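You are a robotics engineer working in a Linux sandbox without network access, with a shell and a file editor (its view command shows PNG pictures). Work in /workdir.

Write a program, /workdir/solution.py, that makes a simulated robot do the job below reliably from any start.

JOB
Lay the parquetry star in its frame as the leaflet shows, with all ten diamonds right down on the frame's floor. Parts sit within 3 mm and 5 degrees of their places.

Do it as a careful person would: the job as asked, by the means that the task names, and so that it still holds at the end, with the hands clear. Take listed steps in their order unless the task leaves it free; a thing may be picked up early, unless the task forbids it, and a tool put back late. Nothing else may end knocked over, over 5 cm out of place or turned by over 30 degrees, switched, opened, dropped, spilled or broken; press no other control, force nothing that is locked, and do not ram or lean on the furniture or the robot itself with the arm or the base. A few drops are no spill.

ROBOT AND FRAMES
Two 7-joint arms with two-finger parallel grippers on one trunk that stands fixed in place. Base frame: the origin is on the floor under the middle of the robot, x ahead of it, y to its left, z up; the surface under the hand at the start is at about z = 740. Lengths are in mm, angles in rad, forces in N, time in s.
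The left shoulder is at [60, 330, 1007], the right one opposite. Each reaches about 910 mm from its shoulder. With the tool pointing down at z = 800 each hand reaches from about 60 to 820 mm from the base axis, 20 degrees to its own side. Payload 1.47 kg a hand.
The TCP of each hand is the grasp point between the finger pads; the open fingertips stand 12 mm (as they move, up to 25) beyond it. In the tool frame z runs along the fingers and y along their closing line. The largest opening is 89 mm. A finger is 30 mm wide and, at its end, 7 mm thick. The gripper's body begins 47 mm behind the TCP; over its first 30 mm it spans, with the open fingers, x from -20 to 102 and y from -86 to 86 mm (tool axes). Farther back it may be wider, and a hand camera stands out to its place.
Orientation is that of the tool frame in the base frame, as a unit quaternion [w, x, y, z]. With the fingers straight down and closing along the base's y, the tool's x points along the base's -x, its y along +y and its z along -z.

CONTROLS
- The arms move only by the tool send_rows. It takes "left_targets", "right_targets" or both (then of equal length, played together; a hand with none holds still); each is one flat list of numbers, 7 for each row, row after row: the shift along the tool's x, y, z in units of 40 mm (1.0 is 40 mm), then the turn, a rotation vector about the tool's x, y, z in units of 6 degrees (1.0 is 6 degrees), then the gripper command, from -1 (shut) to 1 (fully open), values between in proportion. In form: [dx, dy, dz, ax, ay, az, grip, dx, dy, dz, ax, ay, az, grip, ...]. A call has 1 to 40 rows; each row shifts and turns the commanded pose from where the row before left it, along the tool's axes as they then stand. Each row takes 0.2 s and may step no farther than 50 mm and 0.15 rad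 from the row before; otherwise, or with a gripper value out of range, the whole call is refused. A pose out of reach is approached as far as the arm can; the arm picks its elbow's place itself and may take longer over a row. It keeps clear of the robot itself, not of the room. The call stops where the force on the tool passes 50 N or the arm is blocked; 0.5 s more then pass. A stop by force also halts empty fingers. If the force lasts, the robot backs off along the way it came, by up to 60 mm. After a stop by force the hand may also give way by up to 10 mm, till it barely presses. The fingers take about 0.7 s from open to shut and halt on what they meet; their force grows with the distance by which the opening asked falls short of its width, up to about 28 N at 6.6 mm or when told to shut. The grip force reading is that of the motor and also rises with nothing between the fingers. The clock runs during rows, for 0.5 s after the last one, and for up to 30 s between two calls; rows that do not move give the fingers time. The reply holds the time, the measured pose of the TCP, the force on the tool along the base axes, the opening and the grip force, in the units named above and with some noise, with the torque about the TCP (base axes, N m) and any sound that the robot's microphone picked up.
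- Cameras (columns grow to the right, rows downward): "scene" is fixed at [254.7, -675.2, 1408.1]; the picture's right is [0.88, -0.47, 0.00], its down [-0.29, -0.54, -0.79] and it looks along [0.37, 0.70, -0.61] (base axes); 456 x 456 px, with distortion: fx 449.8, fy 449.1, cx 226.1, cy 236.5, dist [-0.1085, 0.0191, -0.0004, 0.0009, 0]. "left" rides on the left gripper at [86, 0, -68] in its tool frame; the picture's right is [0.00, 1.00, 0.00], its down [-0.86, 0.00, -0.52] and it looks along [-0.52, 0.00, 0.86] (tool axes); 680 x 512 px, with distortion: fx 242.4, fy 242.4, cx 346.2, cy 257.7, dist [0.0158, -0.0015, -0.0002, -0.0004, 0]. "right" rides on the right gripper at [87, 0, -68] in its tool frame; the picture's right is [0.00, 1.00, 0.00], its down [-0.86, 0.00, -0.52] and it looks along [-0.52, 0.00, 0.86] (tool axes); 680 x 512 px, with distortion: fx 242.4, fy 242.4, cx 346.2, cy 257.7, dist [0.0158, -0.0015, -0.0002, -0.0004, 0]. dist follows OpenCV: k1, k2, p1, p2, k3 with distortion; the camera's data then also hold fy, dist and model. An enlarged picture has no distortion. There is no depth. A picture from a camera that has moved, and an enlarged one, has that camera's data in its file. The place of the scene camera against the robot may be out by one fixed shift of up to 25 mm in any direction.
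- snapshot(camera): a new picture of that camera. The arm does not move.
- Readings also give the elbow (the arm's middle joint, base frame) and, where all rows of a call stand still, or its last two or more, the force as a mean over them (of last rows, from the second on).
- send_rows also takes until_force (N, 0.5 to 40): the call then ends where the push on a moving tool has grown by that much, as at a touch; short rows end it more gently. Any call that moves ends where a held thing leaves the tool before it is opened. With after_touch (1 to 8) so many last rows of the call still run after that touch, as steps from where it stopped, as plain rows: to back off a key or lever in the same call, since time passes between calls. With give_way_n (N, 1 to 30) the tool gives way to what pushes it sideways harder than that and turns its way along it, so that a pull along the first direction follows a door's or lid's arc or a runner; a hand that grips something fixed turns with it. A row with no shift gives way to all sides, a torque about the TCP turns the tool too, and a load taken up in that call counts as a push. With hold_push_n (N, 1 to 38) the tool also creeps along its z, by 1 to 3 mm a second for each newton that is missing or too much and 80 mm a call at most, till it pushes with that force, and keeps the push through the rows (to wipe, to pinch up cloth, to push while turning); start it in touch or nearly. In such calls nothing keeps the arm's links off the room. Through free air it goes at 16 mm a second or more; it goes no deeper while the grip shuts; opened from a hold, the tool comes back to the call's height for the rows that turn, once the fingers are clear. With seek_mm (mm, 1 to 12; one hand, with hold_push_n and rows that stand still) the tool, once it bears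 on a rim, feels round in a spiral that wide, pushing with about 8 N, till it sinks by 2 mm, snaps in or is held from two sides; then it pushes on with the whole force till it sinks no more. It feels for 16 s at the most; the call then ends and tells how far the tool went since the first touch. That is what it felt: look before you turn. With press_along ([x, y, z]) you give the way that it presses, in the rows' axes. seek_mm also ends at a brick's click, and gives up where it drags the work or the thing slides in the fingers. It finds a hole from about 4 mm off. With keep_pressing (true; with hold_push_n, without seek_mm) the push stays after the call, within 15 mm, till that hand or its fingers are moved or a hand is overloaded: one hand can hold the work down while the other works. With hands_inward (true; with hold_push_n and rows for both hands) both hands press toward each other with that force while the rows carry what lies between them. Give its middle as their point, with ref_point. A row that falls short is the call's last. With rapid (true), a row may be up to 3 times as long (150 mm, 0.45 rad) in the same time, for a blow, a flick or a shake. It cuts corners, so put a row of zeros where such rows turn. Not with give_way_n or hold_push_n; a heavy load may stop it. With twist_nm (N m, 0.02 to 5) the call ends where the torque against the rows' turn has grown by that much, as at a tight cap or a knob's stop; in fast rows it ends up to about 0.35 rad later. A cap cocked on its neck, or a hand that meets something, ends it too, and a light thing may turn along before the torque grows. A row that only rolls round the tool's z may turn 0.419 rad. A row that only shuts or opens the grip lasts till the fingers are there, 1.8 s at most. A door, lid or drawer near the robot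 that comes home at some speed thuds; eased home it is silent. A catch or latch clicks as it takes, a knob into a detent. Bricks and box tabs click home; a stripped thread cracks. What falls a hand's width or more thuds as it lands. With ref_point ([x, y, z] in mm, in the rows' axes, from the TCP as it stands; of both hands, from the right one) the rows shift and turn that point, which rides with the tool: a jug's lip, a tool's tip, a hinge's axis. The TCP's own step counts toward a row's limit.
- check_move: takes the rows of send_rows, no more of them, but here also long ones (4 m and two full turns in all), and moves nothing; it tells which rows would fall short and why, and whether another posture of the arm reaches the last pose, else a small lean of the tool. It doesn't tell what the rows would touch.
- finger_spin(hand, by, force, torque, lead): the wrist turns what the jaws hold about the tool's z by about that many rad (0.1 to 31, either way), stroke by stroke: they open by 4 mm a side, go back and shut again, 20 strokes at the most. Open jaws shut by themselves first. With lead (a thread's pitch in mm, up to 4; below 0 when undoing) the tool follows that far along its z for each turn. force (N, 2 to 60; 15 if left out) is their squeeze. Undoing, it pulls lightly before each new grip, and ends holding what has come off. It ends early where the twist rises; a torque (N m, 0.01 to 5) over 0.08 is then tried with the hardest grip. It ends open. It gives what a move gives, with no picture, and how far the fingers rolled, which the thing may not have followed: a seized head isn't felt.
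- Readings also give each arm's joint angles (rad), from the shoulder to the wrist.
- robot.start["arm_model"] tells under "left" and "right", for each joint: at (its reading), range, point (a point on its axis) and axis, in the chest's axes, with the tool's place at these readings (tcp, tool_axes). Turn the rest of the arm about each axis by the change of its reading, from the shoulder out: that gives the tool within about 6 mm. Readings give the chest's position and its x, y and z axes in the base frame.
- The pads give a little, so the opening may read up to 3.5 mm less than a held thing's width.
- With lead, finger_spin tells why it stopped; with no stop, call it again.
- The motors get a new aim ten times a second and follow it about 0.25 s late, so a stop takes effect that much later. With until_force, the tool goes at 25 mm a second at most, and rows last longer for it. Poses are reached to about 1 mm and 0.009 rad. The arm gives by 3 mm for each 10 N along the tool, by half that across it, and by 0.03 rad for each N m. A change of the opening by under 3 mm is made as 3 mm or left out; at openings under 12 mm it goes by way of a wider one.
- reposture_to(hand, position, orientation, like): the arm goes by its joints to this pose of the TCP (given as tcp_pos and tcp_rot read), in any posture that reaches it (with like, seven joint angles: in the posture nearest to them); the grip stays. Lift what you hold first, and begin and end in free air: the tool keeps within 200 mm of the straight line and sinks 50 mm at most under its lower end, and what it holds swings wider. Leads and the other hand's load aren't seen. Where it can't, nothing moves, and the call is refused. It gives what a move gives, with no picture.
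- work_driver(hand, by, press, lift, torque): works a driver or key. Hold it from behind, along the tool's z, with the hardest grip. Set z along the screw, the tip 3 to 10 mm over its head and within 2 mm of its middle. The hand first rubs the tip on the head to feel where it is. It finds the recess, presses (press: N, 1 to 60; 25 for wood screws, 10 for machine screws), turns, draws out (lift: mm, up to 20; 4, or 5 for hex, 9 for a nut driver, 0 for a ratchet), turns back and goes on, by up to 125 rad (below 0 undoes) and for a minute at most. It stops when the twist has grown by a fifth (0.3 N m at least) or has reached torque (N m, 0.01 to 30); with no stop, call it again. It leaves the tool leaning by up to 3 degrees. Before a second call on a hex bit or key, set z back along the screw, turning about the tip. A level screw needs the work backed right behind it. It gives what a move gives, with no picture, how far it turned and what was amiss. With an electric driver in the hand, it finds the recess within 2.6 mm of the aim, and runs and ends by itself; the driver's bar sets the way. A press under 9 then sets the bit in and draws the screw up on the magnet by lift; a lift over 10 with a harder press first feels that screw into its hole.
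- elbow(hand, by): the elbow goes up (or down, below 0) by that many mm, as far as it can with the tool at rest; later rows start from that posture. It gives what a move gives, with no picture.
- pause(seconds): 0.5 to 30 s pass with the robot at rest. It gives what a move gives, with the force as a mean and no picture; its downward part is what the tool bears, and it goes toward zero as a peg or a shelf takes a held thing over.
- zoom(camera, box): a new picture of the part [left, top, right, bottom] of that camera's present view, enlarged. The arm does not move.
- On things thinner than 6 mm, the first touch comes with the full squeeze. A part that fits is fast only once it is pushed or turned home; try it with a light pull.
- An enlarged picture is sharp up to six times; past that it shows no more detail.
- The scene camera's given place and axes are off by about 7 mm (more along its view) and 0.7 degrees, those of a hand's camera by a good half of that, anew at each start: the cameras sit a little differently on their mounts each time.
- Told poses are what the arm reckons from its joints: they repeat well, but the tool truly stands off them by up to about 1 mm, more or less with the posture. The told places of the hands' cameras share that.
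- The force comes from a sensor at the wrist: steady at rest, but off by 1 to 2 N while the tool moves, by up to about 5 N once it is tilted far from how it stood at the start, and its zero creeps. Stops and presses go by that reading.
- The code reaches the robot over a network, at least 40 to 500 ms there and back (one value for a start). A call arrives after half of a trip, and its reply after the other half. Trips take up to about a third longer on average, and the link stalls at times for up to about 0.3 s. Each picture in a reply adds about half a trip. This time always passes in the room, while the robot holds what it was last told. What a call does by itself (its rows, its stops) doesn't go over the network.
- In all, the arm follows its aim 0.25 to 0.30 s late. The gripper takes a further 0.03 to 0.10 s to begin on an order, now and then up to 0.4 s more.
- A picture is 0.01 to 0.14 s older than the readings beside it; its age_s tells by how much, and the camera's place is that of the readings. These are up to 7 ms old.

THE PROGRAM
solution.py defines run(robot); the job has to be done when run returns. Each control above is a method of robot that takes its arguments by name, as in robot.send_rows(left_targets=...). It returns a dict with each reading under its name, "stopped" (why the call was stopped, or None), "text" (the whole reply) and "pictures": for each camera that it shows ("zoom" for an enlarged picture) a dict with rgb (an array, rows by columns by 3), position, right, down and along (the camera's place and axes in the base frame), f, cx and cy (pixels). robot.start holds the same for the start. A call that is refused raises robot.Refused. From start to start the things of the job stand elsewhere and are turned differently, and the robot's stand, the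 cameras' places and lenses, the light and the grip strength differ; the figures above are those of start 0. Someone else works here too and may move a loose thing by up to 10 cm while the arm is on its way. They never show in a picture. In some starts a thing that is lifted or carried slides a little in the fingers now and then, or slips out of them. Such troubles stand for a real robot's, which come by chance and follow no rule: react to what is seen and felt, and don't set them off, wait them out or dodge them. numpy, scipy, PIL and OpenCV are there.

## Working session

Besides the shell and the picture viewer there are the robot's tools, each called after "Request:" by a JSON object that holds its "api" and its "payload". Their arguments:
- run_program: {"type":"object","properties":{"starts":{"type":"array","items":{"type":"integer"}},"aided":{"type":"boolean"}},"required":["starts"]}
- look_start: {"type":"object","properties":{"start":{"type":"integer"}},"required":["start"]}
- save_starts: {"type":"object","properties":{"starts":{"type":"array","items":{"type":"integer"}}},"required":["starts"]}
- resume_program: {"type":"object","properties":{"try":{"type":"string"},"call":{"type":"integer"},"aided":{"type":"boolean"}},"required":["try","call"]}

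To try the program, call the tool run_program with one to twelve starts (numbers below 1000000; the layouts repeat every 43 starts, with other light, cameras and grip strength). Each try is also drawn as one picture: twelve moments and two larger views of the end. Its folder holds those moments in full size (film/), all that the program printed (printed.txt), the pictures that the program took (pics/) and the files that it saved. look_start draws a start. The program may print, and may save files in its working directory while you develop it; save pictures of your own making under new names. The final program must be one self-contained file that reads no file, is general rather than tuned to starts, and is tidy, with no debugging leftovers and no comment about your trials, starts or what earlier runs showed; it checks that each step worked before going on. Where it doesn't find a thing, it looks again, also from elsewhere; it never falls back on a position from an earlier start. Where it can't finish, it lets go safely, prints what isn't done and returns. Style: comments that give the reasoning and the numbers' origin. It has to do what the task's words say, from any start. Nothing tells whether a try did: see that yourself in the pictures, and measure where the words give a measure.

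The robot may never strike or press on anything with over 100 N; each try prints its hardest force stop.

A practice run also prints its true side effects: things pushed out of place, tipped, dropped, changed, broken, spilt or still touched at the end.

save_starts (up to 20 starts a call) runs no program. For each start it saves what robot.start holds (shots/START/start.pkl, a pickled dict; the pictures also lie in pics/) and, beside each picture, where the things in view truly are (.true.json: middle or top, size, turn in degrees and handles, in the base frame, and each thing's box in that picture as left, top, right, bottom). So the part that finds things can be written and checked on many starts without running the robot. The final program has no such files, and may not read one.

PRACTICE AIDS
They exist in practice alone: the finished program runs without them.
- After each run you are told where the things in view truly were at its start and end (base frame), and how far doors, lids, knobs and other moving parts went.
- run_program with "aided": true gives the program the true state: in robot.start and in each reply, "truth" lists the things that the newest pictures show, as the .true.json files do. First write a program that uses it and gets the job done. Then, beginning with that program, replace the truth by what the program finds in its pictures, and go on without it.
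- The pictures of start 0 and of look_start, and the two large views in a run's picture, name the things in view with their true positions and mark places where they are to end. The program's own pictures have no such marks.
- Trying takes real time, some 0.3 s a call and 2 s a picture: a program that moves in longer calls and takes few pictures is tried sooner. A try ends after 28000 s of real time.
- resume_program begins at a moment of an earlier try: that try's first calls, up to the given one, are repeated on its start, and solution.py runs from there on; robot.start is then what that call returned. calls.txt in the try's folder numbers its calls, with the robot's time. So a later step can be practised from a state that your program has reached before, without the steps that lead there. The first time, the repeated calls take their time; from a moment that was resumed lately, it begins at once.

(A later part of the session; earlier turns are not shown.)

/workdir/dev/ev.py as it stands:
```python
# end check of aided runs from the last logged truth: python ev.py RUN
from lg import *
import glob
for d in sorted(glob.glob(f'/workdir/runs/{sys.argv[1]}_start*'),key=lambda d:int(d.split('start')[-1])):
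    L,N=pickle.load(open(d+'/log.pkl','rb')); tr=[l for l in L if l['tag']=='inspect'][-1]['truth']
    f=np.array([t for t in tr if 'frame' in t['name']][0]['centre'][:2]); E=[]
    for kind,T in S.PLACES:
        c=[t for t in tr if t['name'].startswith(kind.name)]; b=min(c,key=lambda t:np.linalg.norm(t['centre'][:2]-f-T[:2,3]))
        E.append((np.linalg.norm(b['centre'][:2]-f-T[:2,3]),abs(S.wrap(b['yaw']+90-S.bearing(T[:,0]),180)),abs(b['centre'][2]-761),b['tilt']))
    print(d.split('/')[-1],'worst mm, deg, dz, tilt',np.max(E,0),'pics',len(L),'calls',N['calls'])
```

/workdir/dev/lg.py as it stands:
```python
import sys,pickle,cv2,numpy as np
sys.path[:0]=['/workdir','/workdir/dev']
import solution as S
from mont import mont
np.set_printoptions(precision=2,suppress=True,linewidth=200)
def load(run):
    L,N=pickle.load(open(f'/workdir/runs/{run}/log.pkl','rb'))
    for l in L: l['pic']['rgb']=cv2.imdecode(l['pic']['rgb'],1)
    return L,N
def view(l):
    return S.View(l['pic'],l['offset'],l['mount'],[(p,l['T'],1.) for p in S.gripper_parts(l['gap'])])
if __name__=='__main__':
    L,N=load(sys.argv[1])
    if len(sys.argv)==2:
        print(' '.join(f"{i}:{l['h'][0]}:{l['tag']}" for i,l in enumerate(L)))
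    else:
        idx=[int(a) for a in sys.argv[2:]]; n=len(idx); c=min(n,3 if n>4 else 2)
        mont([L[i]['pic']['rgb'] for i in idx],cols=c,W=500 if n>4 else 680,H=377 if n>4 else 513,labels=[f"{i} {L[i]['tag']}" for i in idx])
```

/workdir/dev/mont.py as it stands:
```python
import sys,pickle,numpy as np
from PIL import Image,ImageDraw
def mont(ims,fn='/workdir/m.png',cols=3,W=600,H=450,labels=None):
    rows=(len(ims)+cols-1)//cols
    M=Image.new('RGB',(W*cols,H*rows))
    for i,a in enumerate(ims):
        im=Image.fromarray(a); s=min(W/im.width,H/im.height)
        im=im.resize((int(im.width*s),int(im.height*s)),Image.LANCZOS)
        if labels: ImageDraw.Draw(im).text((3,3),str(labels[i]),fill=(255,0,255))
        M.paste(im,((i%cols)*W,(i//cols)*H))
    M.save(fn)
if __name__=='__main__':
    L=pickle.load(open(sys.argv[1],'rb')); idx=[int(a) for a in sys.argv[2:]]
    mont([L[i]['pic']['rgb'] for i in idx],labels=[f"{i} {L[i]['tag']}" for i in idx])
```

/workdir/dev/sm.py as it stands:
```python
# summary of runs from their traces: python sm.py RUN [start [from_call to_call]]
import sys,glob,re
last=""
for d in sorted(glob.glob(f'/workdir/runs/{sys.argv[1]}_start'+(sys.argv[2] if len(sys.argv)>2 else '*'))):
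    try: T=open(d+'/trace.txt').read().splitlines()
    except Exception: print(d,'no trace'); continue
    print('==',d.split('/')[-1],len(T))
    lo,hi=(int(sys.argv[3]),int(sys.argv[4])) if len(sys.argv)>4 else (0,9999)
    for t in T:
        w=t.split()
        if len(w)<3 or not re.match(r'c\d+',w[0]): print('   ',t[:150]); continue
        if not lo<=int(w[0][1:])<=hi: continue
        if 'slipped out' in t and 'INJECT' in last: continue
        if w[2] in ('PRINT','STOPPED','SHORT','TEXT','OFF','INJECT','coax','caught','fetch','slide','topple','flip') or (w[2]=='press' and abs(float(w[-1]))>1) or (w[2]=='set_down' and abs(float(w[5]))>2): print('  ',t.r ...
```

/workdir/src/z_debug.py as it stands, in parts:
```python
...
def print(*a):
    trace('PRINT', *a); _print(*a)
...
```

Request:
{"api": "run_program", "payload": {"starts": [43,44,45,46,47,48,49,50,51,52,53,54], "aided": true}}

```text
start 43: the program ran to its end; ended at 543 s after 324 calls; force stops 0; side effects: none; picture: runs/028_start43/film.png
truly, at the start (base frame, mm): broad diamond middle [572.0, 134.0, 750.0], turned -81.0 degrees; broad diamond middle [592.0, 276.0, 750.0], turned -98.0 degrees; broad diamond middle [674.0, 171.0, 750.0], turned -87.0 degrees; broad diamond middle [770.0, 130.0, 750.0], turned -99.0 degrees; broad diamond middle [732.0, 287.0, 750.0], turned -86.0 degrees; slim diamond middle [489.0, -195.0, 750.0], turned -101.0 degrees; slim diamond middle [549.0, -254.0, 750.0], turned -88.0 degrees; slim diamond middle [602.0, -327.0, 750.0], turned -67.0 degrees; slim diamond middle [707.0, -243.0, 750.0], turned -83.0 degrees; slim diamond middle [750.0, -364.0, 750.0], turned -75.0 degrees; ten-sided frame middle [635.0, -50.0, 752.0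], turned -90.0 degrees; drawer front middle [585.0, -465.0, 808.0], turned 0.0 degrees; divider middle [645.0, -465.0, 800.0], turned 0.0 degrees; divider middle [695.0, -465.0, 800.0], turned 0.0 degrees; drawer back middle [745.0, -465.0, 808.0], turned 0.0 degrees; slotted block middle [670.0, -465.0, 755.0], turned 0.0 degrees
truly, at the end (base frame, mm): broad diamond middle [675.0, -50.0, 761.0], turned -90.0 degrees; broad diamond middle [602.0, -27.0, 761.0], turned -126.0 degrees; broad diamond middle [602.0, -74.0, 761.0], turned -54.0 degrees; broad diamond middle [647.0, -88.0, 761.0], turned -162.0 degrees; broad diamond middle [648.0, -11.0, 761.0], turned -18.0 degrees; slim diamond middle [615.0, -112.0, 761.0], turned -108.0 degrees; slim diamond middle [689.0, -12.0, 761.0], turned -144.0 degrees; slim diamond middle [570.0, -50.0, 761.0], turned 0.0 degrees; slim diamond middle [614.0, 12.0, 761.0], turned -72.0 degrees; slim diamond middle [687.0, -88.0, 761.0], turned -36.0 degrees; brass finial middle [538.0, 490.0, 895.0], turned -180.0 degrees; spindle middle [584.0, 490.0, 816.0], turned -180.0 degrees; drawer front middle [585.0, -465.0, 808.0], turned 0.0 degrees; top rail middle [650.0, 490.0, 868.0], turned 180.0 degrees; spindle middle [628.0, 490.0, 816.0], turned 180.0 degrees; divider middle [645.0, -465.0, 800.0], turned 0.0 degrees
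The star is laid.

start 44: the program ran to its end; ended at 467 s after 305 calls; force stops 0; side effects: none; picture: runs/028_start44/film.png
truly, at the start (base frame, mm): broad diamond middle [501.0, 167.0, 750.0], turned -71.0 degrees; broad diamond middle [541.0, 307.0, 750.0], turned -77.0 degrees; broad diamond middle [618.0, 218.0, 750.0], turned -85.0 degrees; broad diamond middle [725.0, 177.0, 750.0], turned -99.0 degrees; broad diamond middle [679.0, 325.0, 750.0], turned -86.0 degrees; slim diamond middle [485.0, -160.0, 750.0], turned -91.0 degrees; slim diamond middle [402.0, -285.0, 750.0], turned -172.0 degrees; slim diamond middle [562.0, -265.0, 750.0], turned -49.0 degrees; slim diamond middle [677.0, -182.0, 750.0], turned -96.0 degrees; slim diamond middle [701.0, -250.0, 750.0], turned -79.0 degrees; brass finial middle [488.0, 540.0, 895.0], turned -180.0 degrees; top rail middle [600.0, 540.0, 868.0], turned 180.0 degrees; spindle middle [534.0, 540.0, 816.0], turned -180.0 degrees; spindle middle [578.0, 540.0, 816.0], turned 180.0 degrees; spindle middle [622.0, 540.0, 816.0], turned 180.0 degrees; brass finial middle [712.0, 540.0, 895.0], turned -180.0 degrees
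truly, at the end (base frame, mm): broad diamond middle [626.0, 0.0, 761.0], turned -90.0 degrees; broad diamond middle [598.0, 38.0, 761.0], turned -18.0 degrees; broad diamond middle [553.0, 24.0, 761.0], turned -126.0 degrees; broad diamond middle [598.0, -38.0, 761.0], turned 18.0 degrees; broad diamond middle [553.0, -24.0, 761.0], turned -54.0 degrees; slim diamond middle [638.0, 38.0, 761.0], turned -144.0 degrees; slim diamond middle [520.0, 0.0, 761.0], turned -180.0 degrees; slim diamond middle [638.0, -39.0, 761.0], turned -36.0 degrees; slim diamond middle [565.0, -62.0, 761.0], turned -108.0 degrees; slim diamond middle [566.0, 62.0, 761.0], turned -72.0 degrees; brass finial middle [488.0, 540.0, 895.0], turned -180.0 degrees; drawer front middle [535.0, -415.0, 808.0], turned 0.0 degrees; spindle middle [534.0, 540.0, 816.0], turned -180.0 degrees; divider middle [595.0, -415.0, 800.0], turned 0.0 degrees; top rail middle [600.0, 540.0, 868.0], turned 180.0 degrees; spindle middle [578.0, 540.0, 816.0], turned 180.0 degrees
Trying again: the fingers did not close on the sides of the diamond
The star is laid.

start 45: the program ran to its end; ended at 497 s after 310 calls; force stops 0; side effects: none; picture: runs/028_start45/film.png
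truly, at the start (base frame, mm): broad diamond middle [473.0, 123.0, 750.0], turned -83.0 degrees; broad diamond middle [424.0, 231.0, 750.0], turned -121.0 degrees; broad diamond middle [581.0, 147.0, 750.0], turned -105.0 degrees; broad diamond middle [712.0, 133.0, 750.0], turned -100.0 degrees; broad diamond middle [683.0, 259.0, 750.0], turned -114.0 degrees; slim diamond middle [495.0, -235.0, 750.0], turned -83.0 degrees; slim diamond middle [502.0, -320.0, 750.0], turned -108.0 degrees; slim diamond middle [625.0, -278.0, 750.0], turned -86.0 degrees; slim diamond middle [685.0, -224.0, 750.0], turned -104.0 degrees; slim diamond middle [682.0, -369.0, 750.0], turned -102.0 degrees; brass finial middle [488.0, 490.0, 895.0], turned -180.0 degrees; drawer front middle [535.0, -465.0, 808.0], turned 0.0 degrees; top rail middle [600.0, 490.0, 868.0], turned 180.0 degrees; lower drawer side middle [570.0, -680.0, 755.0], turned -90.0 degrees; spindle middle [534.0, 490.0, 816.0], turned -180.0 degrees; divider middle [595.0, -465.0, 800.0], turned 0.0 degrees
truly, at the end (base frame, mm): broad diamond middle [626.0, -50.0, 761.0], turned -90.0 degrees; broad diamond middle [598.0, -12.0, 761.0], turned -18.0 degrees; broad diamond middle [552.0, -25.0, 761.0], turned -126.0 degrees; broad diamond middle [597.0, -88.0, 761.0], turned 18.0 degrees; broad diamond middle [553.0, -73.0, 761.0], turned -54.0 degrees; slim diamond middle [520.0, -51.0, 761.0], turned 0.0 degrees; slim diamond middle [638.0, -12.0, 761.0], turned -144.0 degrees; slim diamond middle [565.0, 13.0, 761.0], turned -72.0 degrees; slim diamond middle [564.0, -111.0, 761.0], turned -108.0 degrees; slim diamond middle [638.0, -89.0, 761.0], turned 144.0 degrees; brass finial middle [488.0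, 490.0, 895.0], turned -180.0 degrees; drawer front middle [535.0, -465.0, 808.0], turned 0.0 degrees; spindle middle [534.0, 490.0, 816.0], turned -180.0 degrees; top rail middle [600.0, 490.0, 868.0], turned 180.0 degrees; spindle middle [578.0, 490.0, 816.0], turned 180.0 degrees; divider middle [595.0, -465.0, 800.0], turned 0.0 degrees
The star is laid.

start 46: the program ran to its end; ended at 633 s after 312 calls; force stops 0; side effects: none; picture: runs/028_start46/film.png
truly, at the start (base frame, mm): broad diamond middle [529.0, 231.0, 750.0], turned -75.0 degrees; broad diamond middle [589.0, 370.0, 750.0], turned -84.0 degrees; broad diamond middle [662.0, 280.0, 750.0], turned -68.0 degrees; broad diamond middle [773.0, 217.0, 750.0], turned -97.0 degrees; broad diamond middle [703.0, 381.0, 750.0], turned -63.0 degrees; slim diamond middle [594.0, -123.0, 750.0], turned -95.0 degrees; slim diamond middle [618.0, -267.0, 750.0], turned -76.0 degrees; slim diamond middle [657.0, -181.0, 750.0], turned -87.0 degrees; slim diamond middle [738.0, -112.0, 750.0], turned -104.0 degrees; slim diamond middle [742.0, -236.0, 750.0], turned -98.0 degrees; drawer front middle [585.0, -365.0, 808.0], turned 0.0 degrees; lower drawer side middle [620.0, -580.0, 755.0], turned -90.0 degrees; brass finial middle [538.0, 590.0, 895.0], turned -180.0 degrees; divider middle [645.0, -365.0, 800.0], turned 0.0 degrees
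truly, at the end (base frame, mm): broad diamond middle [603.0, 74.0, 761.0], turned -126.0 degrees; broad diamond middle [676.0, 50.0, 761.0], turned -90.0 degrees; broad diamond middle [603.0, 27.0, 761.0], turned -54.0 degrees; broad diamond middle [648.0, 12.0, 761.0], turned 18.0 degrees; broad diamond middle [648.0, 88.0, 761.0], turned -18.0 degrees; slim diamond middle [688.0, 88.0, 761.0], turned -144.0 degrees; slim diamond middle [688.0, 12.0, 761.0], turned -36.0 degrees; slim diamond middle [616.0, 112.0, 761.0], turned -72.0 degrees; slim diamond middle [615.0, -12.0, 761.0], turned -107.0 degrees; slim diamond middle [570.0, 51.0, 761.0], turned -180.0 degrees; drawer front middle [585.0, -365.0, 808.0], turned 0.0 degrees; brass finial middle [538.0, 590.0, 895.0], turned -180.0 degrees; divider middle [645.0, -365.0, 800.0], turned 0.0 degrees; spindle middle [584.0, 590.0, 816.0], turned -180.0 degrees; divider middle [695.0, -365.0, 800.0], turned 0.0 degrees; top rail middle [650.0, 590.0, 868.0], turned 180.0 degrees
Trying again: the fingers did not close on the sides of the diamond
Trying again: the diamond has slid in the fingers
The star is laid.

start 47: the program ran to its end; ended at 602 s after 322 calls; force stops 0; side effects: none; picture: runs/028_start47/film.png
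truly, at the start (base frame, mm): broad diamond middle [461.0, 122.0, 750.0], turned -82.0 degrees; broad diamond middle [664.0, 328.0, 750.0], turned 175.0 degrees; broad diamond middle [662.0, 217.0, 750.0], turned -87.0 degrees; broad diamond middle [778.0, 176.0, 750.0], turned -106.0 degrees; broad diamond middle [763.0, 308.0, 750.0], turned -99.0 degrees; slim diamond middle [536.0, -190.0, 750.0], turned -107.0 degrees; slim diamond middle [643.0, -323.0, 750.0], turned -80.0 degrees; slim diamond middle [663.0, -167.0, 750.0], turned -88.0 degrees; slim diamond middle [770.0, -180.0, 750.0], turned -99.0 degrees; slim diamond middle [738.0, -253.0, 750.0], turned -82.0 degrees; brass finial middle [538.0, 540.0, 895.0], turned -180.0 degrees; spindle middle [584.0, 540.0, 816.0], turned -180.0 degrees; top rail middle [650.0, 540.0, 868.0], turned 180.0 degrees; spindle middle [628.0, 540.0, 816.0], turned 180.0 degrees; drawer front middle [585.0, -415.0, 808.0], turned 0.0 degrees; spindle middle [672.0, 540.0, 816.0], turned 180.0 degrees
truly, at the end (base frame, mm): broad diamond middle [675.0, 1.0, 761.0], turned -90.0 degrees; broad diamond middle [648.0, 39.0, 761.0], turned 162.0 degrees; broad diamond middle [603.0, 24.0, 761.0], turned -126.0 degrees; broad diamond middle [647.0, -38.0, 761.0], turned 18.0 degrees; broad diamond middle [602.0, -23.0, 761.0], turned -54.0 degrees; slim diamond middle [688.0, 38.0, 761.0], turned -144.0 degrees; slim diamond middle [688.0, -38.0, 761.0], turned -36.0 degrees; slim diamond middle [570.0, 0.0, 761.0], turned -1.0 degrees; slim diamond middle [615.0, -62.0, 761.0], turned -108.0 degrees; slim diamond middle [616.0, 63.0, 761.0], turned -72.0 degrees; brass finial middle [538.0, 540.0, 895.0], turned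 -180.0 degrees; drawer front middle [585.0, -415.0, 808.0], turned 0.0 degrees; spindle middle [584.0, 540.0, 816.0], turned -180.0 degrees; divider middle [645.0, -415.0, 800.0], turned 0.0 degrees; top rail middle [650.0, 540.0, 868.0], turned 180.0 degrees; spindle middle [628.0, 540.0, 816.0], turned 180.0 degrees
The star is laid.

start 48: the program ran to its end; ended at 576 s after 360 calls; force stops 0; side effects: none; picture: runs/028_start48/film.png
truly, at the start (base frame, mm): broad diamond middle [510.0, 183.0, 750.0], turned -89.0 degrees; broad diamond middle [492.0, 294.0, 750.0], turned -99.0 degrees; broad diamond middle [620.0, 223.0, 750.0], turned -90.0 degrees; broad diamond middle [720.0, 180.0, 750.0], turned -99.0 degrees; broad diamond middle [720.0, 268.0, 750.0], turned -89.0 degrees; slim diamond middle [469.0, -157.0, 750.0], turned -92.0 degrees; slim diamond middle [437.0, -321.0, 750.0], turned -43.0 degrees; slim diamond middle [654.0, -232.0, 750.0], turned -89.0 degrees; slim diamond middle [691.0, -149.0, 750.0], turned -87.0 degrees; slim diamond middle [677.0, -287.0, 750.0], turned 100.0 degrees; ten-sided frame middle [585.0, 0.0, 752.0], turned -90.0 degrees; drawer front middle [535.0, -415.0, 808.0], turned 0.0 degrees; divider middle [595.0, -415.0, 800.0], turned 0.0 degrees; divider middle [645.0, -415.0, 800.0], turned 0.0 degrees; drawer back middle [695.0, -415.0, 808.0], turned 0.0 degrees; slotted block middle [620.0, -415.0, 755.0], turned 0.0 degrees
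truly, at the end (base frame, mm): broad diamond middle [626.0, 1.0, 761.0], turned -90.0 degrees; broad diamond middle [553.0, 24.0, 761.0], turned -126.0 degrees; broad diamond middle [598.0, 39.0, 761.0], turned -18.0 degrees; broad diamond middle [552.0, -23.0, 761.0], turned -54.0 degrees; broad diamond middle [597.0, -38.0, 761.0], turned 18.0 degrees; slim diamond middle [638.0, 39.0, 761.0], turned -144.0 degrees; slim diamond middle [519.0, 1.0, 761.0], turned 0.0 degrees; slim diamond middle [564.0, -62.0, 761.0], turned -108.0 degrees; slim diamond middle [565.0, 63.0, 761.0], turned -73.0 degrees; slim diamond middle [638.0, -38.0, 761.0], turned -37.0 degrees; brass finial middle [488.0, 540.0, 895.0], turned -180.0 degrees; drawer front middle [535.0, -415.0, 808.0], turned 0.0 degrees; spindle middle [534.0, 540.0, 816.0], turned -180.0 degrees; divider middle [595.0, -415.0, 800.0], turned 0.0 degrees; top rail middle [600.0, 540.0, 868.0], turned 180.0 degrees; spindle middle [578.0, 540.0, 816.0], turned 180.0 degrees
Trying again: the fingers did not close on the sides of the diamond
The star is laid.

start 49: the program ran to its end; ended at 513 s after 324 calls; force stops 0; side effects: none; picture: runs/028_start49/film.png
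truly, at the start (base frame, mm): broad diamond middle [522.0, 244.0, 750.0], turned -92.0 degrees; broad diamond middle [525.0, 344.0, 750.0], turned -102.0 degrees; broad diamond middle [648.0, 330.0, 750.0], turned -64.0 degrees; broad diamond middle [715.0, 231.0, 750.0], turned -91.0 degrees; broad diamond middle [770.0, 341.0, 750.0], turned -92.0 degrees; slim diamond middle [563.0, -151.0, 750.0], turned -70.0 degrees; slim diamond middle [633.0, -257.0, 750.0], turned -115.0 degrees; slim diamond middle [738.0, -178.0, 750.0], turned -86.0 degrees; slim diamond middle [755.0, -99.0, 750.0], turned -74.0 degrees; slim diamond middle [770.0, -225.0, 750.0], turned -83.0 degrees; lower drawer side middle [620.0, -580.0, 755.0], turned -90.0 degrees; drawer front middle [585.0, -365.0, 808.0], turned 0.0 degrees; divider middle [645.0, -365.0, 800.0], turned 0.0 degrees; divider middle [695.0, -365.0, 800.0], turned 0.0 degrees; slotted block middle [670.0, -365.0, 755.0], turned 0.0 degrees; brass finial middle [538.0, 590.0, 895.0], turned -180.0 degrees
truly, at the end (base frame, mm): broad diamond middle [599.0, 28.0, 761.0], turned -54.0 degrees; broad diamond middle [600.0, 75.0, 761.0], turned -126.0 degrees; broad diamond middle [646.0, 90.0, 761.0], turned -19.0 degrees; broad diamond middle [672.0, 51.0, 761.0], turned -91.0 degrees; broad diamond middle [644.0, 13.0, 761.0], turned 18.0 degrees; slim diamond middle [687.0, 88.0, 761.0], turned -145.0 degrees; slim diamond middle [685.0, 11.0, 761.0], turned 143.0 degrees; slim diamond middle [613.0, 114.0, 761.0], turned -72.0 degrees; slim diamond middle [611.0, -11.0, 761.0], turned -109.0 degrees; slim diamond middle [567.0, 52.0, 761.0], turned 179.0 degrees; drawer front middle [585.0, -365.0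, 808.0], turned 0.0 degrees; brass finial middle [538.0, 590.0, 895.0], turned -180.0 degrees; divider middle [645.0, -365.0, 800.0], turned 0.0 degrees; spindle middle [584.0, 590.0, 816.0], turned -180.0 degrees; divider middle [695.0, -365.0, 800.0], turned 0.0 degrees; top rail middle [650.0, 590.0, 868.0], turned 180.0 degrees
Trying again: the diamond slipped out of the fingers
Trying again: the diamond slipped out of the fingers
The star is laid.

start 50: the program ran to its end; ended at 542 s after 303 calls; force stops 0; side effects: none; picture: runs/028_start50/film.png
truly, at the start (base frame, mm): broad diamond middle [558.0, 127.0, 750.0], turned -78.0 degrees; broad diamond middle [569.0, 245.0, 750.0], turned -104.0 degrees; broad diamond middle [663.0, 154.0, 750.0], turned -81.0 degrees; broad diamond middle [770.0, 130.0, 750.0], turned -99.0 degrees; broad diamond middle [720.0, 255.0, 750.0], turned -99.0 degrees; slim diamond middle [571.0, -216.0, 750.0], turned -69.0 degrees; slim diamond middle [516.0, -327.0, 750.0], turned 168.0 degrees; slim diamond middle [633.0, -291.0, 750.0], turned -89.0 degrees; slim diamond middle [705.0, -222.0, 750.0], turned -108.0 degrees; slim diamond middle [749.0, -368.0, 750.0], turned 54.0 degrees; brass finial middle [538.0, 490.0, 895.0], turned -180.0 degrees; ten-sided frame middle [635.0, -50.0, 752.0], turned -90.0 degrees; spindle middle [584.0, 490.0, 816.0], turned -180.0 degrees; top rail middle [650.0, 490.0, 868.0], turned 180.0 degrees; drawer front middle [585.0, -465.0, 808.0], turned 0.0 degrees; spindle middle [628.0, 490.0, 816.0], turned 180.0 degrees
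truly, at the end (base frame, mm): broad diamond middle [675.0, -50.0, 761.0], turned -90.0 degrees; broad diamond middle [603.0, -26.0, 761.0], turned -126.0 degrees; broad diamond middle [648.0, -12.0, 761.0], turned -18.0 degrees; broad diamond middle [647.0, -88.0, 761.0], turned -162.0 degrees; broad diamond middle [602.0, -73.0, 761.0], turned -54.0 degrees; slim diamond middle [616.0, 12.0, 761.0], turned -72.0 degrees; slim diamond middle [689.0, -13.0, 761.0], turned -144.0 degrees; slim diamond middle [570.0, -49.0, 761.0], turned 0.0 degrees; slim diamond middle [615.0, -112.0, 761.0], turned -108.0 degrees; slim diamond middle [688.0, -88.0, 761.0], turned -36.0 degrees; brass finial middle [538.0, 490.0, 895.0], turned -180.0 degrees; spindle middle [584.0, 490.0, 816.0], turned -180.0 degrees; drawer front middle [585.0, -465.0, 808.0], turned 0.0 degrees; top rail middle [650.0, 490.0, 868.0], turned 180.0 degrees; spindle middle [628.0, 490.0, 816.0], turned 180.0 degrees; divider middle [645.0, -465.0, 800.0], turned 0.0 degrees
The star is laid.

start 51: the program ran to its end; ended at 594 s after 312 calls; force stops 0; side effects: none; picture: runs/028_start51/film.png
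truly, at the start (base frame, mm): broad diamond middle [491.0, 132.0, 750.0], turned -82.0 degrees; broad diamond middle [461.0, 226.0, 750.0], turned -71.0 degrees; broad diamond middle [617.0, 161.0, 750.0], turned -85.0 degrees; broad diamond middle [718.0, 140.0, 750.0], turned -96.0 degrees; broad diamond middle [642.0, 286.0, 750.0], turned -99.0 degrees; slim diamond middle [511.0, -240.0, 750.0], turned -87.0 degrees; slim diamond middle [452.0, -340.0, 750.0], turned -108.0 degrees; slim diamond middle [625.0, -278.0, 750.0], turned -86.0 degrees; slim diamond middle [679.0, -220.0, 750.0], turned -99.0 degrees; slim diamond middle [682.0, -384.0, 750.0], turned -85.0 degrees; ten-sided frame middle [585.0, -50.0, 752.0], turned -90.0 degrees; brass finial middle [488.0, 490.0, 895.0], turned -180.0 degrees; drawer front middle [535.0, -465.0, 808.0], turned 0.0 degrees; top rail middle [600.0, 490.0, 868.0], turned 180.0 degrees; divider middle [595.0, -465.0, 800.0], turned 0.0 degrees; spindle middle [534.0, 490.0, 816.0], turned -180.0 degrees
truly, at the end (base frame, mm): broad diamond middle [625.0, -50.0, 761.0], turned -90.0 degrees; broad diamond middle [598.0, -12.0, 761.0], turned -18.0 degrees; broad diamond middle [553.0, -74.0, 761.0], turned -54.0 degrees; broad diamond middle [598.0, -89.0, 761.0], turned 18.0 degrees; broad diamond middle [553.0, -26.0, 761.0], turned -126.0 degrees; slim diamond middle [520.0, -51.0, 761.0], turned 0.0 degrees; slim diamond middle [638.0, -12.0, 761.0], turned -144.0 degrees; slim diamond middle [566.0, 13.0, 761.0], turned -72.0 degrees; slim diamond middle [565.0, -112.0, 761.0], turned -108.0 degrees; slim diamond middle [638.0, -88.0, 761.0], turned -36.0 degrees; brass finial middle [488.0, 490.0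, 895.0], turned -180.0 degrees; spindle middle [534.0, 490.0, 816.0], turned -180.0 degrees; drawer front middle [535.0, -465.0, 808.0], turned 0.0 degrees; top rail middle [600.0, 490.0, 868.0], turned 180.0 degrees; spindle middle [578.0, 490.0, 816.0], turned 180.0 degrees; divider middle [595.0, -465.0, 800.0], turned 0.0 degrees
Trying again: no slim diamond can be taken
The star is laid.

start 52: the program ran to its end; ended at 539 s after 330 calls; force stops 0; side effects: none; picture: runs/028_start52/film.png
truly, at the start (base frame, mm): broad diamond middle [522.0, 224.0, 750.0], turned -85.0 degrees; broad diamond middle [385.0, 239.0, 750.0], turned -47.0 degrees; broad diamond middle [598.0, 323.0, 750.0], turned -71.0 degrees; broad diamond middle [715.0, 224.0, 750.0], turned -98.0 degrees; broad diamond middle [720.0, 342.0, 750.0], turned -95.0 degrees; slim diamond middle [394.0, -79.0, 750.0], turned -56.0 degrees; slim diamond middle [564.0, -244.0, 750.0], turned 94.0 degrees; slim diamond middle [531.0, -159.0, 750.0], turned -105.0 degrees; slim diamond middle [724.0, -138.0, 750.0], turned -29.0 degrees; slim diamond middle [681.0, -270.0, 750.0], turned -79.0 degrees; ten-sided frame middle [585.0, 50.0, 752.0], turned -90.0 degrees; drawer front middle [535.0, -365.0, 808.0], turned 0.0 degrees; divider middle [595.0, -365.0, 800.0], turned 0.0 degrees; divider middle [645.0, -365.0, 800.0], turned 0.0 degrees; slotted block middle [620.0, -365.0, 755.0], turned 0.0 degrees; drawer back middle [695.0, -365.0, 808.0], turned 0.0 degrees
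truly, at the end (base frame, mm): broad diamond middle [625.0, 51.0, 761.0], turned -90.0 degrees; broad diamond middle [552.0, 27.0, 761.0], turned -54.0 degrees; broad diamond middle [597.0, 89.0, 761.0], turned -18.0 degrees; broad diamond middle [552.0, 74.0, 761.0], turned -127.0 degrees; broad diamond middle [596.0, 12.0, 761.0], turned 18.0 degrees; slim diamond middle [565.0, 112.0, 761.0], turned -72.0 degrees; slim diamond middle [519.0, 50.0, 761.0], turned 180.0 degrees; slim diamond middle [638.0, 88.0, 761.0], turned -144.0 degrees; slim diamond middle [565.0, -12.0, 761.0], turned 71.0 degrees; slim diamond middle [639.0, 12.0, 761.0], turned 144.0 degrees; drawer front middle [535.0, -365.0, 808.0], turned 0.0 degrees; brass finial middle [488.0, 590.0, 895.0], turned -180.0 degrees; divider middle [595.0, -365.0, 800.0], turned 0.0 degrees; spindle middle [534.0, 590.0, 816.0], turned -180.0 degrees; divider middle [645.0, -365.0, 800.0], turned 0.0 degrees; top rail middle [600.0, 590.0, 868.0], turned 180.0 degrees
The star is laid.

start 53: the program ran to its end; ended at 690 s after 346 calls; force stops 0; side effects: none; picture: runs/028_start53/film.png
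truly, at the start (base frame, mm): broad diamond middle [568.0, 281.0, 750.0], turned -89.0 degrees; broad diamond middle [467.0, 289.0, 750.0], turned -89.0 degrees; broad diamond middle [671.0, 338.0, 750.0], turned -99.0 degrees; broad diamond middle [772.0, 275.0, 750.0], turned -96.0 degrees; broad diamond middle [688.0, 451.0, 750.0], turned -70.0 degrees; slim diamond middle [504.0, -87.0, 750.0], turned -57.0 degrees; slim diamond middle [651.0, -218.0, 750.0], turned -105.0 degrees; slim diamond middle [661.0, -96.0, 750.0], turned -106.0 degrees; slim diamond middle [770.0, -80.0, 750.0], turned -99.0 degrees; slim diamond middle [767.0, -196.0, 750.0], turned -82.0 degrees; lower drawer side middle [620.0, -530.0, 755.0], turned -90.0 degrees; drawer front middle [585.0, -315.0, 808.0], turned 0.0 degrees; divider middle [645.0, -315.0, 800.0], turned 0.0 degrees; ten-sided frame middle [635.0, 100.0, 752.0], turned -90.0 degrees; divider middle [695.0, -315.0, 800.0], turned 0.0 degrees
truly, at the end (base frame, mm): broad diamond middle [676.0, 100.0, 761.0], turned -90.0 degrees; broad diamond middle [648.0, 138.0, 761.0], turned 162.0 degrees; broad diamond middle [602.0, 77.0, 761.0], turned -54.0 degrees; broad diamond middle [603.0, 124.0, 761.0], turned -126.0 degrees; broad diamond middle [647.0, 62.0, 761.0], turned 18.0 degrees; slim diamond middle [689.0, 138.0, 761.0], turned -144.0 degrees; slim diamond middle [687.0, 61.0, 761.0], turned -37.0 degrees; slim diamond middle [616.0, 162.0, 761.0], turned -72.0 degrees; slim diamond middle [615.0, 38.0, 761.0], turned -109.0 degrees; slim diamond middle [570.0, 101.0, 761.0], turned 180.0 degrees; drawer front middle [585.0, -315.0, 808.0], turned 0.0 degrees; brass finial middle [538.0, 640.0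, 895.0], turned -180.0 degrees; divider middle [645.0, -315.0, 800.0], turned 0.0 degrees; divider middle [695.0, -315.0, 800.0], turned 0.0 degrees; lower drawer side middle [620.0, -530.0, 755.0], turned -90.0 degrees; slotted block middle [670.0, -315.0, 755.0], turned 0.0 degrees
Trying again: the diamond slipped out of the fingers
Trying again: the diamond slipped out of the fingers
The star is laid.

start 54: the program ran to its end; ended at 768 s after 457 calls; force stops 0; side effects: none; picture: runs/028_start54/film.png
truly, at the start (base frame, mm): broad diamond middle [527.0, 184.0, 750.0], turned -93.0 degrees; broad diamond middle [496.0, 271.0, 750.0], turned -109.0 degrees; broad diamond middle [662.0, 204.0, 750.0], turned -91.0 degrees; broad diamond middle [779.0, 180.0, 750.0], turned -103.0 degrees; broad diamond middle [658.0, 322.0, 750.0], turned -92.0 degrees; slim diamond middle [530.0, -186.0, 750.0], turned -83.0 degrees; slim diamond middle [654.0, -315.0, 750.0], turned -110.0 degrees; slim diamond middle [642.0, -249.0, 750.0], turned -87.0 degrees; slim diamond middle [656.0, -187.0, 750.0], turned -107.0 degrees; slim diamond middle [767.0, -287.0, 750.0], turned -86.0 degrees; brass finial middle [538.0, 540.0, 895.0], turned -180.0 degrees; spindle middle [584.0, 540.0, 816.0], turned -180.0 degrees; top rail middle [650.0, 540.0, 868.0], turned 180.0 degrees; spindle middle [628.0, 540.0, 816.0], turned 180.0 degrees; drawer front middle [585.0, -415.0, 808.0], turned 0.0 degrees; spindle middle [672.0, 540.0, 816.0], turned 180.0 degrees
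truly, at the end (base frame, mm): broad diamond middle [675.0, 0.0, 761.0], turned -91.0 degrees; broad diamond middle [602.0, 24.0, 761.0], turned -126.0 degrees; broad diamond middle [602.0, -23.0, 761.0], turned -55.0 degrees; broad diamond middle [647.0, -39.0, 761.0], turned 18.0 degrees; broad diamond middle [647.0, 38.0, 761.0], turned -18.0 degrees; slim diamond middle [688.0, 39.0, 761.0], turned -144.0 degrees; slim diamond middle [688.0, -39.0, 761.0], turned 144.0 degrees; slim diamond middle [615.0, 63.0, 761.0], turned -72.0 degrees; slim diamond middle [569.0, 0.0, 761.0], turned 0.0 degrees; slim diamond middle [615.0, -62.0, 761.0], turned -108.0 degrees; brass finial middle [538.0, 540.0, 895.0], turned -180.0 degrees; drawer front middle [585.0, -415.0, 808.0], turned 0.0 degrees; spindle middle [584.0, 540.0, 816.0], turned -180.0 degrees; divider middle [645.0, -415.0, 800.0], turned 0.0 degrees; top rail middle [650.0, 540.0, 868.0], turned 180.0 degrees; spindle middle [628.0, 540.0, 816.0], turned 180.0 degrees
Trying again: the fingers did not close on the sides of the diamond
The star is laid.
```

```bash
cd /workdir && python dev/ev.py 028; python dev/sm.py 028
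```

```text
028_start43 worst mm, deg, dz, tilt [1.15 0.   0.   0.  ] pics 43 calls 324
028_start44 worst mm, deg, dz, tilt [1.25 0.   0.   0.  ] pics 41 calls 305
028_start45 worst mm, deg, dz, tilt [1.47 0.   0.   0.  ] pics 42 calls 310
028_start46 worst mm, deg, dz, tilt [1.25 1.   0.   0.  ] pics 43 calls 312
028_start47 worst mm, deg, dz, tilt [1.44 1.   0.   0.  ] pics 43 calls 322
028_start48 worst mm, deg, dz, tilt [1.14 1.   0.   0.  ] pics 47 calls 360
028_start49 worst mm, deg, dz, tilt [1.81 1.   0.   0.  ] pics 45 calls 324
028_start50 worst mm, deg, dz, tilt [1.81 0.   0.   0.  ] pics 41 calls 303
028_start51 worst mm, deg, dz, tilt [1.44 0.   0.   0.  ] pics 43 calls 312
028_start52 worst mm, deg, dz, tilt [1.57 1.   0.   0.  ] pics 45 calls 330
028_start53 worst mm, deg, dz, tilt [1.25 1.   0.   0.  ] pics 45 calls 346
028_start54 worst mm, deg, dz, tilt [0.82 1.   0.   0.  ] pics 59 calls 457
== 028_start43 244
   c47 p10 caught [0.7 0.3 8.1 -0.4 0.2 -0.1]
   c69 p12 OFF [0.1 -2.3 1.2 -0.3 -0.5 -0.4]
   c146 p21 fetch 4 left 11.86 [765.3 126.0 772.0 26.3 -6.1 0.1] 0.12
   c179 p24 OFF [0.1 1.8 2.0 0.3 0.2 0.1]
   c291 p37 slide right 25.43 [749.6 -365.6 784.6 -74.9 -0.0 -0.0] ((-10 10) (-20 10) (-30 20) (-40 30))
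   c324 p42 PRINT The star is laid.
== 028_start44 249
   c29 p7 OFF [-1.9 0.1 -1.7 -0.1 -0.2 0.1]
   c188 p26 SHORT left hand would fall short: row 3, 4, 5 (row 3: the arm would meet the other arm; short by 42.0 mm and 0.262 rad; a
   c189 p26 SHORT left hand would fall short: row 2, 3, 4 (row 2: the arm would meet the other arm; short by 42.0 mm and 0.175 rad; a
   c249 p33 ! the fingers did not close on the sides of the diamond
   c305 p40 PRINT The star is laid.
== 028_start45 238
   c4 p-1 OFF [1.7 -0.3 -1.9 0.1 -0.0 0.0]
   c138 p20 fetch 4 left 13.55 [704.8 131.8 771.6 26.0 -12.1 0.1] 0.14
   c176 p24 OFF [1.9 1.9 -0.5 -0.3 0.1 0.1]
   c275 p36 slide right 24.76 [679.8 -369.3 784.1 -102.4 -0.0 -0.0] ((-10 10) (-20 20))
   c310 p41 PRINT The star is laid.
== 028_start46 243
   c6 p0 OFF [2.5 0.9 1.0 0.0 -0.4 -0.0]
   c18 p3 OFF [-2.7 -0.8 -0.6 0.2 -0.2 -0.1]
   c46 p10 OFF [1.9 0.2 1.7 0.1 -0.2 0.3]
   c67 p12 ! the fingers did not close on the sides of the diamond
   c154 p24 ! the diamond has slid in the fingers
   c312 p42 PRINT The star is laid.
== 028_start47 247
   c138 p20 fetch 4 left 8.24 [772.3 176.7 771.1 19.4 -5.9 0.0] 0.08
   c283 p36 slide right 32.41 [644.5 -332.5 786.4 -79.5 -10.0 -0.0] ((0 10) (0 20) (0 30))
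   c305 p40 caught [-0.1 -0.3 8.8 -0.2 -0.4 -0.3]
   c322 p42 PRINT The star is laid.
== 028_start48 305
   c96 p16 OFF [1.9 -1.5 -0.8 -0.0 0.1 -0.3]
   c138 p20 fetch 4 left 18.10 [714.2 263.8 772.0 36.6 -12.0 -0.0] 0.04
   c228 p31 OFF [1.5 -1.1 -1.8 0.3 0.2 -0.1]
   c250 p33 coax 7 [520.5 -3.0 761.0] 0.01 [-0.9 2.0 0.9]
   c260 p34 coax 7 [519.8 -2.8 761.0] 0.01 [-0.2 1.8 0.4]
   c272 p36 coax 7 [520.8 0.7 760.9] 0.01 [-1.2 -1.8 -0.3]
   c289 p38 ! the fingers did not close on the sides of the diamond
   c319 p42 fetch 9 right 12.07 [669.3 -288.0 771.9 -8.1 -12.1 0.1] 0.10
   c359 p46 OFF [0.4 -1.9 -1.9 0.1 0.1 -0.2]
   c360 p46 PRINT The star is laid.
== 028_start49 276
   c133 p20 fetch 4 left 17.58 [762.4 336.3 772.0 34.4 -12.1 0.0] 0.08
   c153 p22 STOPPED stopped in row 5 (right hand): the held thing left the tool; the commanded pose is now the measured one
   c153 p22 ! the diamond slipped out of the fingers
   c199 p28 caught [0.2 -0.4 8.1 -0.0 -0.0 0.1]
   c307 p41 STOPPED stopped in row 1 (right hand): the held thing left the tool; the commanded pose is now the measured one
   c307 p41 ! the diamond slipped out of the fingers
   c312 p43 coax 9 [686.4 9.7 760.6] 0.05 [1.5 1.1 0.7]
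   c324 p44 PRINT The star is laid.
== 028_start50 242
   c133 p20 fetch 4 left 11.14 [764.3 126.5 771.2 26.4 -5.9 -0.0] 0.07
   c143 p21 set_down [0.3 1.3 5.6 -0.4 -0.1 0.2]
   c264 p36 fetch 9 right 15.53 [742.9 -366.4 771.3 -55.3 -12.0 -0.1] 0.15
   c303 p40 PRINT The star is laid.
== 028_start51 241
   c89 p15 OFF [-2.1 -1.2 -1.1 -0.2 0.2 -0.0]
   c132 p20 fetch 4 left 19.51 [709.1 136.9 771.8 30.8 -18.0 0.1] 0.07
   c275 p36 ! no slim diamond can be taken
   c278 p37 slide right 39.49 [682.1 -391.4 787.4 -84.2 -20.0 -0.0] ((-10 10) (-20 20) (-30 30) (-40 40))
   c312 p42 PRINT The star is laid.
== 028_start52 259
   c30 p8 SHORT right hand would fall short: row 3, 4 (row 3: the arm would meet the other arm; short by 9.0 mm and 0.052 rad; anothe
   c49 p10 caught [0.2 0.6 8.1 0.0 0.1 0.2]
   c194 p27 OFF [-2.3 -1.8 0.3 -0.1 -0.1 0.1]
   c249 p33 slide right 21.16 [724.0 -137.9 785.1 1.3 -0.0 0.0] ((-10 0) (-20 0) (-30 0))
   c285 p38 slide right 22.50 [681.3 -269.2 784.1 -79.2 -0.0 -0.0] ((0 10) (0 20) (0 30))
   c319 p43 coax 9 [637.4 13.1 761.0] 0.00 [1.9 -0.5 -0.4]
   c330 p44 PRINT The star is laid.
== 028_start53 299
   c68 p12 STOPPED stopped in row 5 (left hand): the held thing left the tool; the commanded pose is now the measured one
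   c68 p12 ! the diamond slipped out of the fingers
   c118 p19 fetch 3 left 9.30 [675.5 386.3 782.4 79.1 3.8 8.5] 28.99
   c134 p20 OFF [-1.9 1.6 -0.4 0.3 -0.3 0.0]
   c151 p22 OFF [0.6 -0.6 2.5 0.2 0.2 -0.2]
   c246 p32 OFF [-0.1 3.0 0.8 0.3 -0.2 -0.2]
   c269 p35 fetch 8 right 14.82 [764.7 -77.2 770.6 -27.6 -12.0 -0.1] 0.08
   c278 p36 STOPPED stopped in row 16 (right hand): the held thing left the tool; the commanded pose is now the measured one
   c278 p36 ! the diamond slipped out of the fingers
   c304 p40 fetch 9 right 34.02 [657.6 -216.1 771.5 -177.3 -17.9 0.0] 0.07
   c346 p44 PRINT The star is laid.
== 028_start54 492
   c18 p4 OFF [-1.7 -1.7 -1.0 0.1 0.2 0.2]
   c73 p12 OFF [-1.3 1.6 -1.5 0.2 -0.1 -0.4]
   c139 p20 fetch 4 left 21.53 [769.4 174.2 772.1 22.3 -18.0 0.1] 0.10
   c213 p27 coax 0 [677.5 -1.6 761.0] 0.01 [-1.8 -0.2 -0.4]
   c225 p28 OFF [-2.2 -1.9 -0.6 0.1 -0.1 0.0]
   c234 p29 ! the fingers did not close on the sides of the diamond
   c255 p32 OFF [-2.4 0.6 1.1 0.4 -0.2 0.2]
   c323 p39 fetch 9 right 22.58 [648.0 -310.8 771.9 -38.4 -18.1 -0.0] 0.08
   c349 p42 OFF [-1.3 -2.1 0.6 -0.3 0.1 -0.1]
   c361 p43 coax 0 [677.5 -2.1 761.0] 0.02 [-1.9 0.2 -0.2]
   c371 p44 coax 0 [677.5 -2.0 761.0] 0.01 [-1.9 0.2 0.0]
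   c383 p46 coax 0 [677.5 -2.1 761.1] 0.01 [-1.8 0.2 -0.3]
   c395 p48 coax 1 [648.6 38.7 761.0] 0.01 [-0.5 -1.7 0.0]
   c407 p50 coax 1 [648.6 38.7 761.0] 0.01 [-0.5 -1.7 -0.0]
   c419 p52 coax 0 [677.4 -2.0 761.1] 0.01 [-1.8 0.2 -0.2]
   c431 p54 coax 1 [648.6 38.9 761.0] 0.01 [-0.5 -2.0 -0.1]
   c443 p56 coax 0 [675.8 -1.7 762.9] 0.24 [-0.1 -0.2 0.8]
   c457 p58 PRINT The star is laid.
```

```bash
cd /workdir && python - <<'EOF'
import sys; sys.path.insert(0,'dev')
from lg import *
L,N=pickle.load(open('runs/028_start49/log.pkl','rb'))
last=None
for i,l in enumerate(L):
    f=[t for t in (l['truth'] or []) if 'frame' in t['name']]
    if f and (f[0]['centre'],f[0]['yaw'])!=last: last=(f[0]['centre'],f[0]['yaw']); print(i,l['tag'],last)
EOF
for s in 44 46 48 54; do echo == $s; grep -B6 -A6 "did not close" runs/028_start$s/trace.txt | cut -c1-170; done
```

```text
0 find_frame ([635.0, 50.0, 752.0], -90.0)
42 inspect ([633.0, 51.0, 752.0], -90.0)
== 44
c242 p32 inspect 6 [-1.1 0.7] 0.07 1.00 1.00
c242 p32 inspect 7 [0.8 0.5] 0.08 1.00 1.00
c243 p32 lay 8 right 8.84 [676.3 -181.6 779.0 -23.3 -0.1 -0.0] [563.9 -62.8 789.5 -36.3 0.0 -0.0]
c243 p32 way 1 82.63 25.89
c245 p33 confirm slim [676.5 -182.7 750.6] 0.22 1.00 4 0.95 1.00 True
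c248 p33 gripped 0.00 [0.1 -0.5 0.2 0.0 -0.0 0.0] 6.50
c249 p33 PRINT Trying again: the fingers did not close on the sides of the diamond
c250 p33 way 1 67.82 37.57
c252 p34 confirm slim [561.0 -267.2 749.3] 0.24 1.00 4 0.92 1.00 True
c252 p34 confirm slim [589.5 -188.0 749.7] 0.22 1.00 4 0.97 1.00 True
c252 p34 confirm slim [562.2 -258.6 770.1] 0.06 0.75 4 0.70 1.00 True
c252 p34 confirm slim [562.2 -258.8 770.0] 0.07 0.77 4 0.70 1.00 True
c252 p34 confirm slim [566.7 -251.4 770.1] 0.06 0.70 4 0.72 1.00 True
== 46
c59 p11 frame [0.3 -0.1 0.1] -0.03 1.00 20
c59 p11 inspect 0 [-0.3 -0.3] 0.41 1.00 1.00
c60 p11 lay 1 left 1.26 [702.4 381.1 776.4 63.0 -0.0 -0.0] [648.2 89.9 785.4 108.0 0.0 0.0]
c60 p11 way 1 72.26 27.07
c62 p12 confirm broad [704.2 382.2 750.4] 0.06 1.00 4 0.90 1.00 True
c66 p12 gripped 0.00 [-0.0 -0.2 -0.3 -0.2 -0.1 0.1] 9.00
c67 p12 PRINT Trying again: the fingers did not close on the sides of the diamond
c68 p12 way 1 55.99 51.46
c70 p13 confirm broad [663.6 280.8 749.9] 0.19 1.00 4 0.94 1.00 True
c70 p13 confirm broad [773.7 219.3 751.3] 0.12 1.00 4 0.91 1.00 True
c70 p13 confirm broad [700.7 448.8 751.2] 0.02 1.00 4 0.93 1.00 True
c70 p13 confirm broad [658.7 280.6 772.3] 0.00 0.80 4 0.76 0.83 True
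c70 p13 confirm broad [761.6 225.3 770.7] 0.05 0.78 4 0.74 0.97 True
== 48
c282 p37 inspect 6 [0.4 0.1] -0.30 1.00 1.00
c282 p37 inspect 7 [0.5 0.0] -0.29 0.99 1.00
c283 p37 lay 8 right 8.88 [652.1 -233.9 778.7 -17.1 -0.1 -0.0] [564.6 -63.4 789.5 -36.2 -0.0 -0.0]
c283 p37 way 1 93.26 25.40
c285 p38 confirm slim [653.4 -233.2 750.3] 0.21 1.00 4 0.95 1.00 True
c288 p38 gripped 0.00 [0.7 -0.4 -0.3 0.1 -0.1 -0.1] 6.50
c289 p38 PRINT Trying again: the fingers did not close on the sides of the diamond
c290 p38 way 1 97.78 27.61
c292 p39 confirm slim [675.8 -288.6 749.4] 0.31 1.00 4 0.93 1.00 True
c292 p39 confirm slim [606.2 -145.1 749.0] 0.18 1.00 4 0.96 1.00 True
c292 p39 confirm slim [664.5 -278.7 770.1] 0.10 0.95 4 0.80 1.00 True
c292 p39 confirm slim [668.4 -280.5 771.0] 0.06 0.66 4 0.88 1.00 True
c292 p39 confirm slim [672.7 -276.5 770.4] 0.03 0.72 4 0.71 0.97 True
== 54
c223 p28 inspect 0 [0.8 0.9] 0.65 0.86 1.00
c225 p28 OFF [-2.2 -1.9 -0.6 0.1 -0.1 0.0]
c227 p28 lay 6 right 12.26 [643.1 -250.1 777.6 -15.5 -0.1 -0.1] [615.7 61.1 789.5 -0.6 -0.0 -0.0]
c227 p28 way 1 127.50 23.35
c229 p29 confirm slim [642.8 -250.7 750.3] 0.15 1.00 4 0.94 1.00 True
c233 p29 gripped 0.00 [-0.1 0.7 0.0 0.6 -0.1 -0.0] 6.50
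c234 p29 PRINT Trying again: the fingers did not close on the sides of the diamond
c236 p29 way 1 110.49 24.38
c239 p30 confirm slim [656.7 -188.0 750.1] 0.20 1.00 4 0.95 1.00 True
c239 p30 confirm slim [654.6 -315.9 750.3] 0.20 1.00 4 0.94 1.00 True
c239 p30 confirm slim [768.4 -288.8 748.7] 0.18 1.00 4 0.96 1.00 True
c239 p30 confirm slim [568.7 -227.3 750.1] 0.13 1.00 4 0.98 1.00 True
c239 p30 confirm slim [652.4 -187.4 769.3] 0.03 0.89 4 0.87 1.00 True
```

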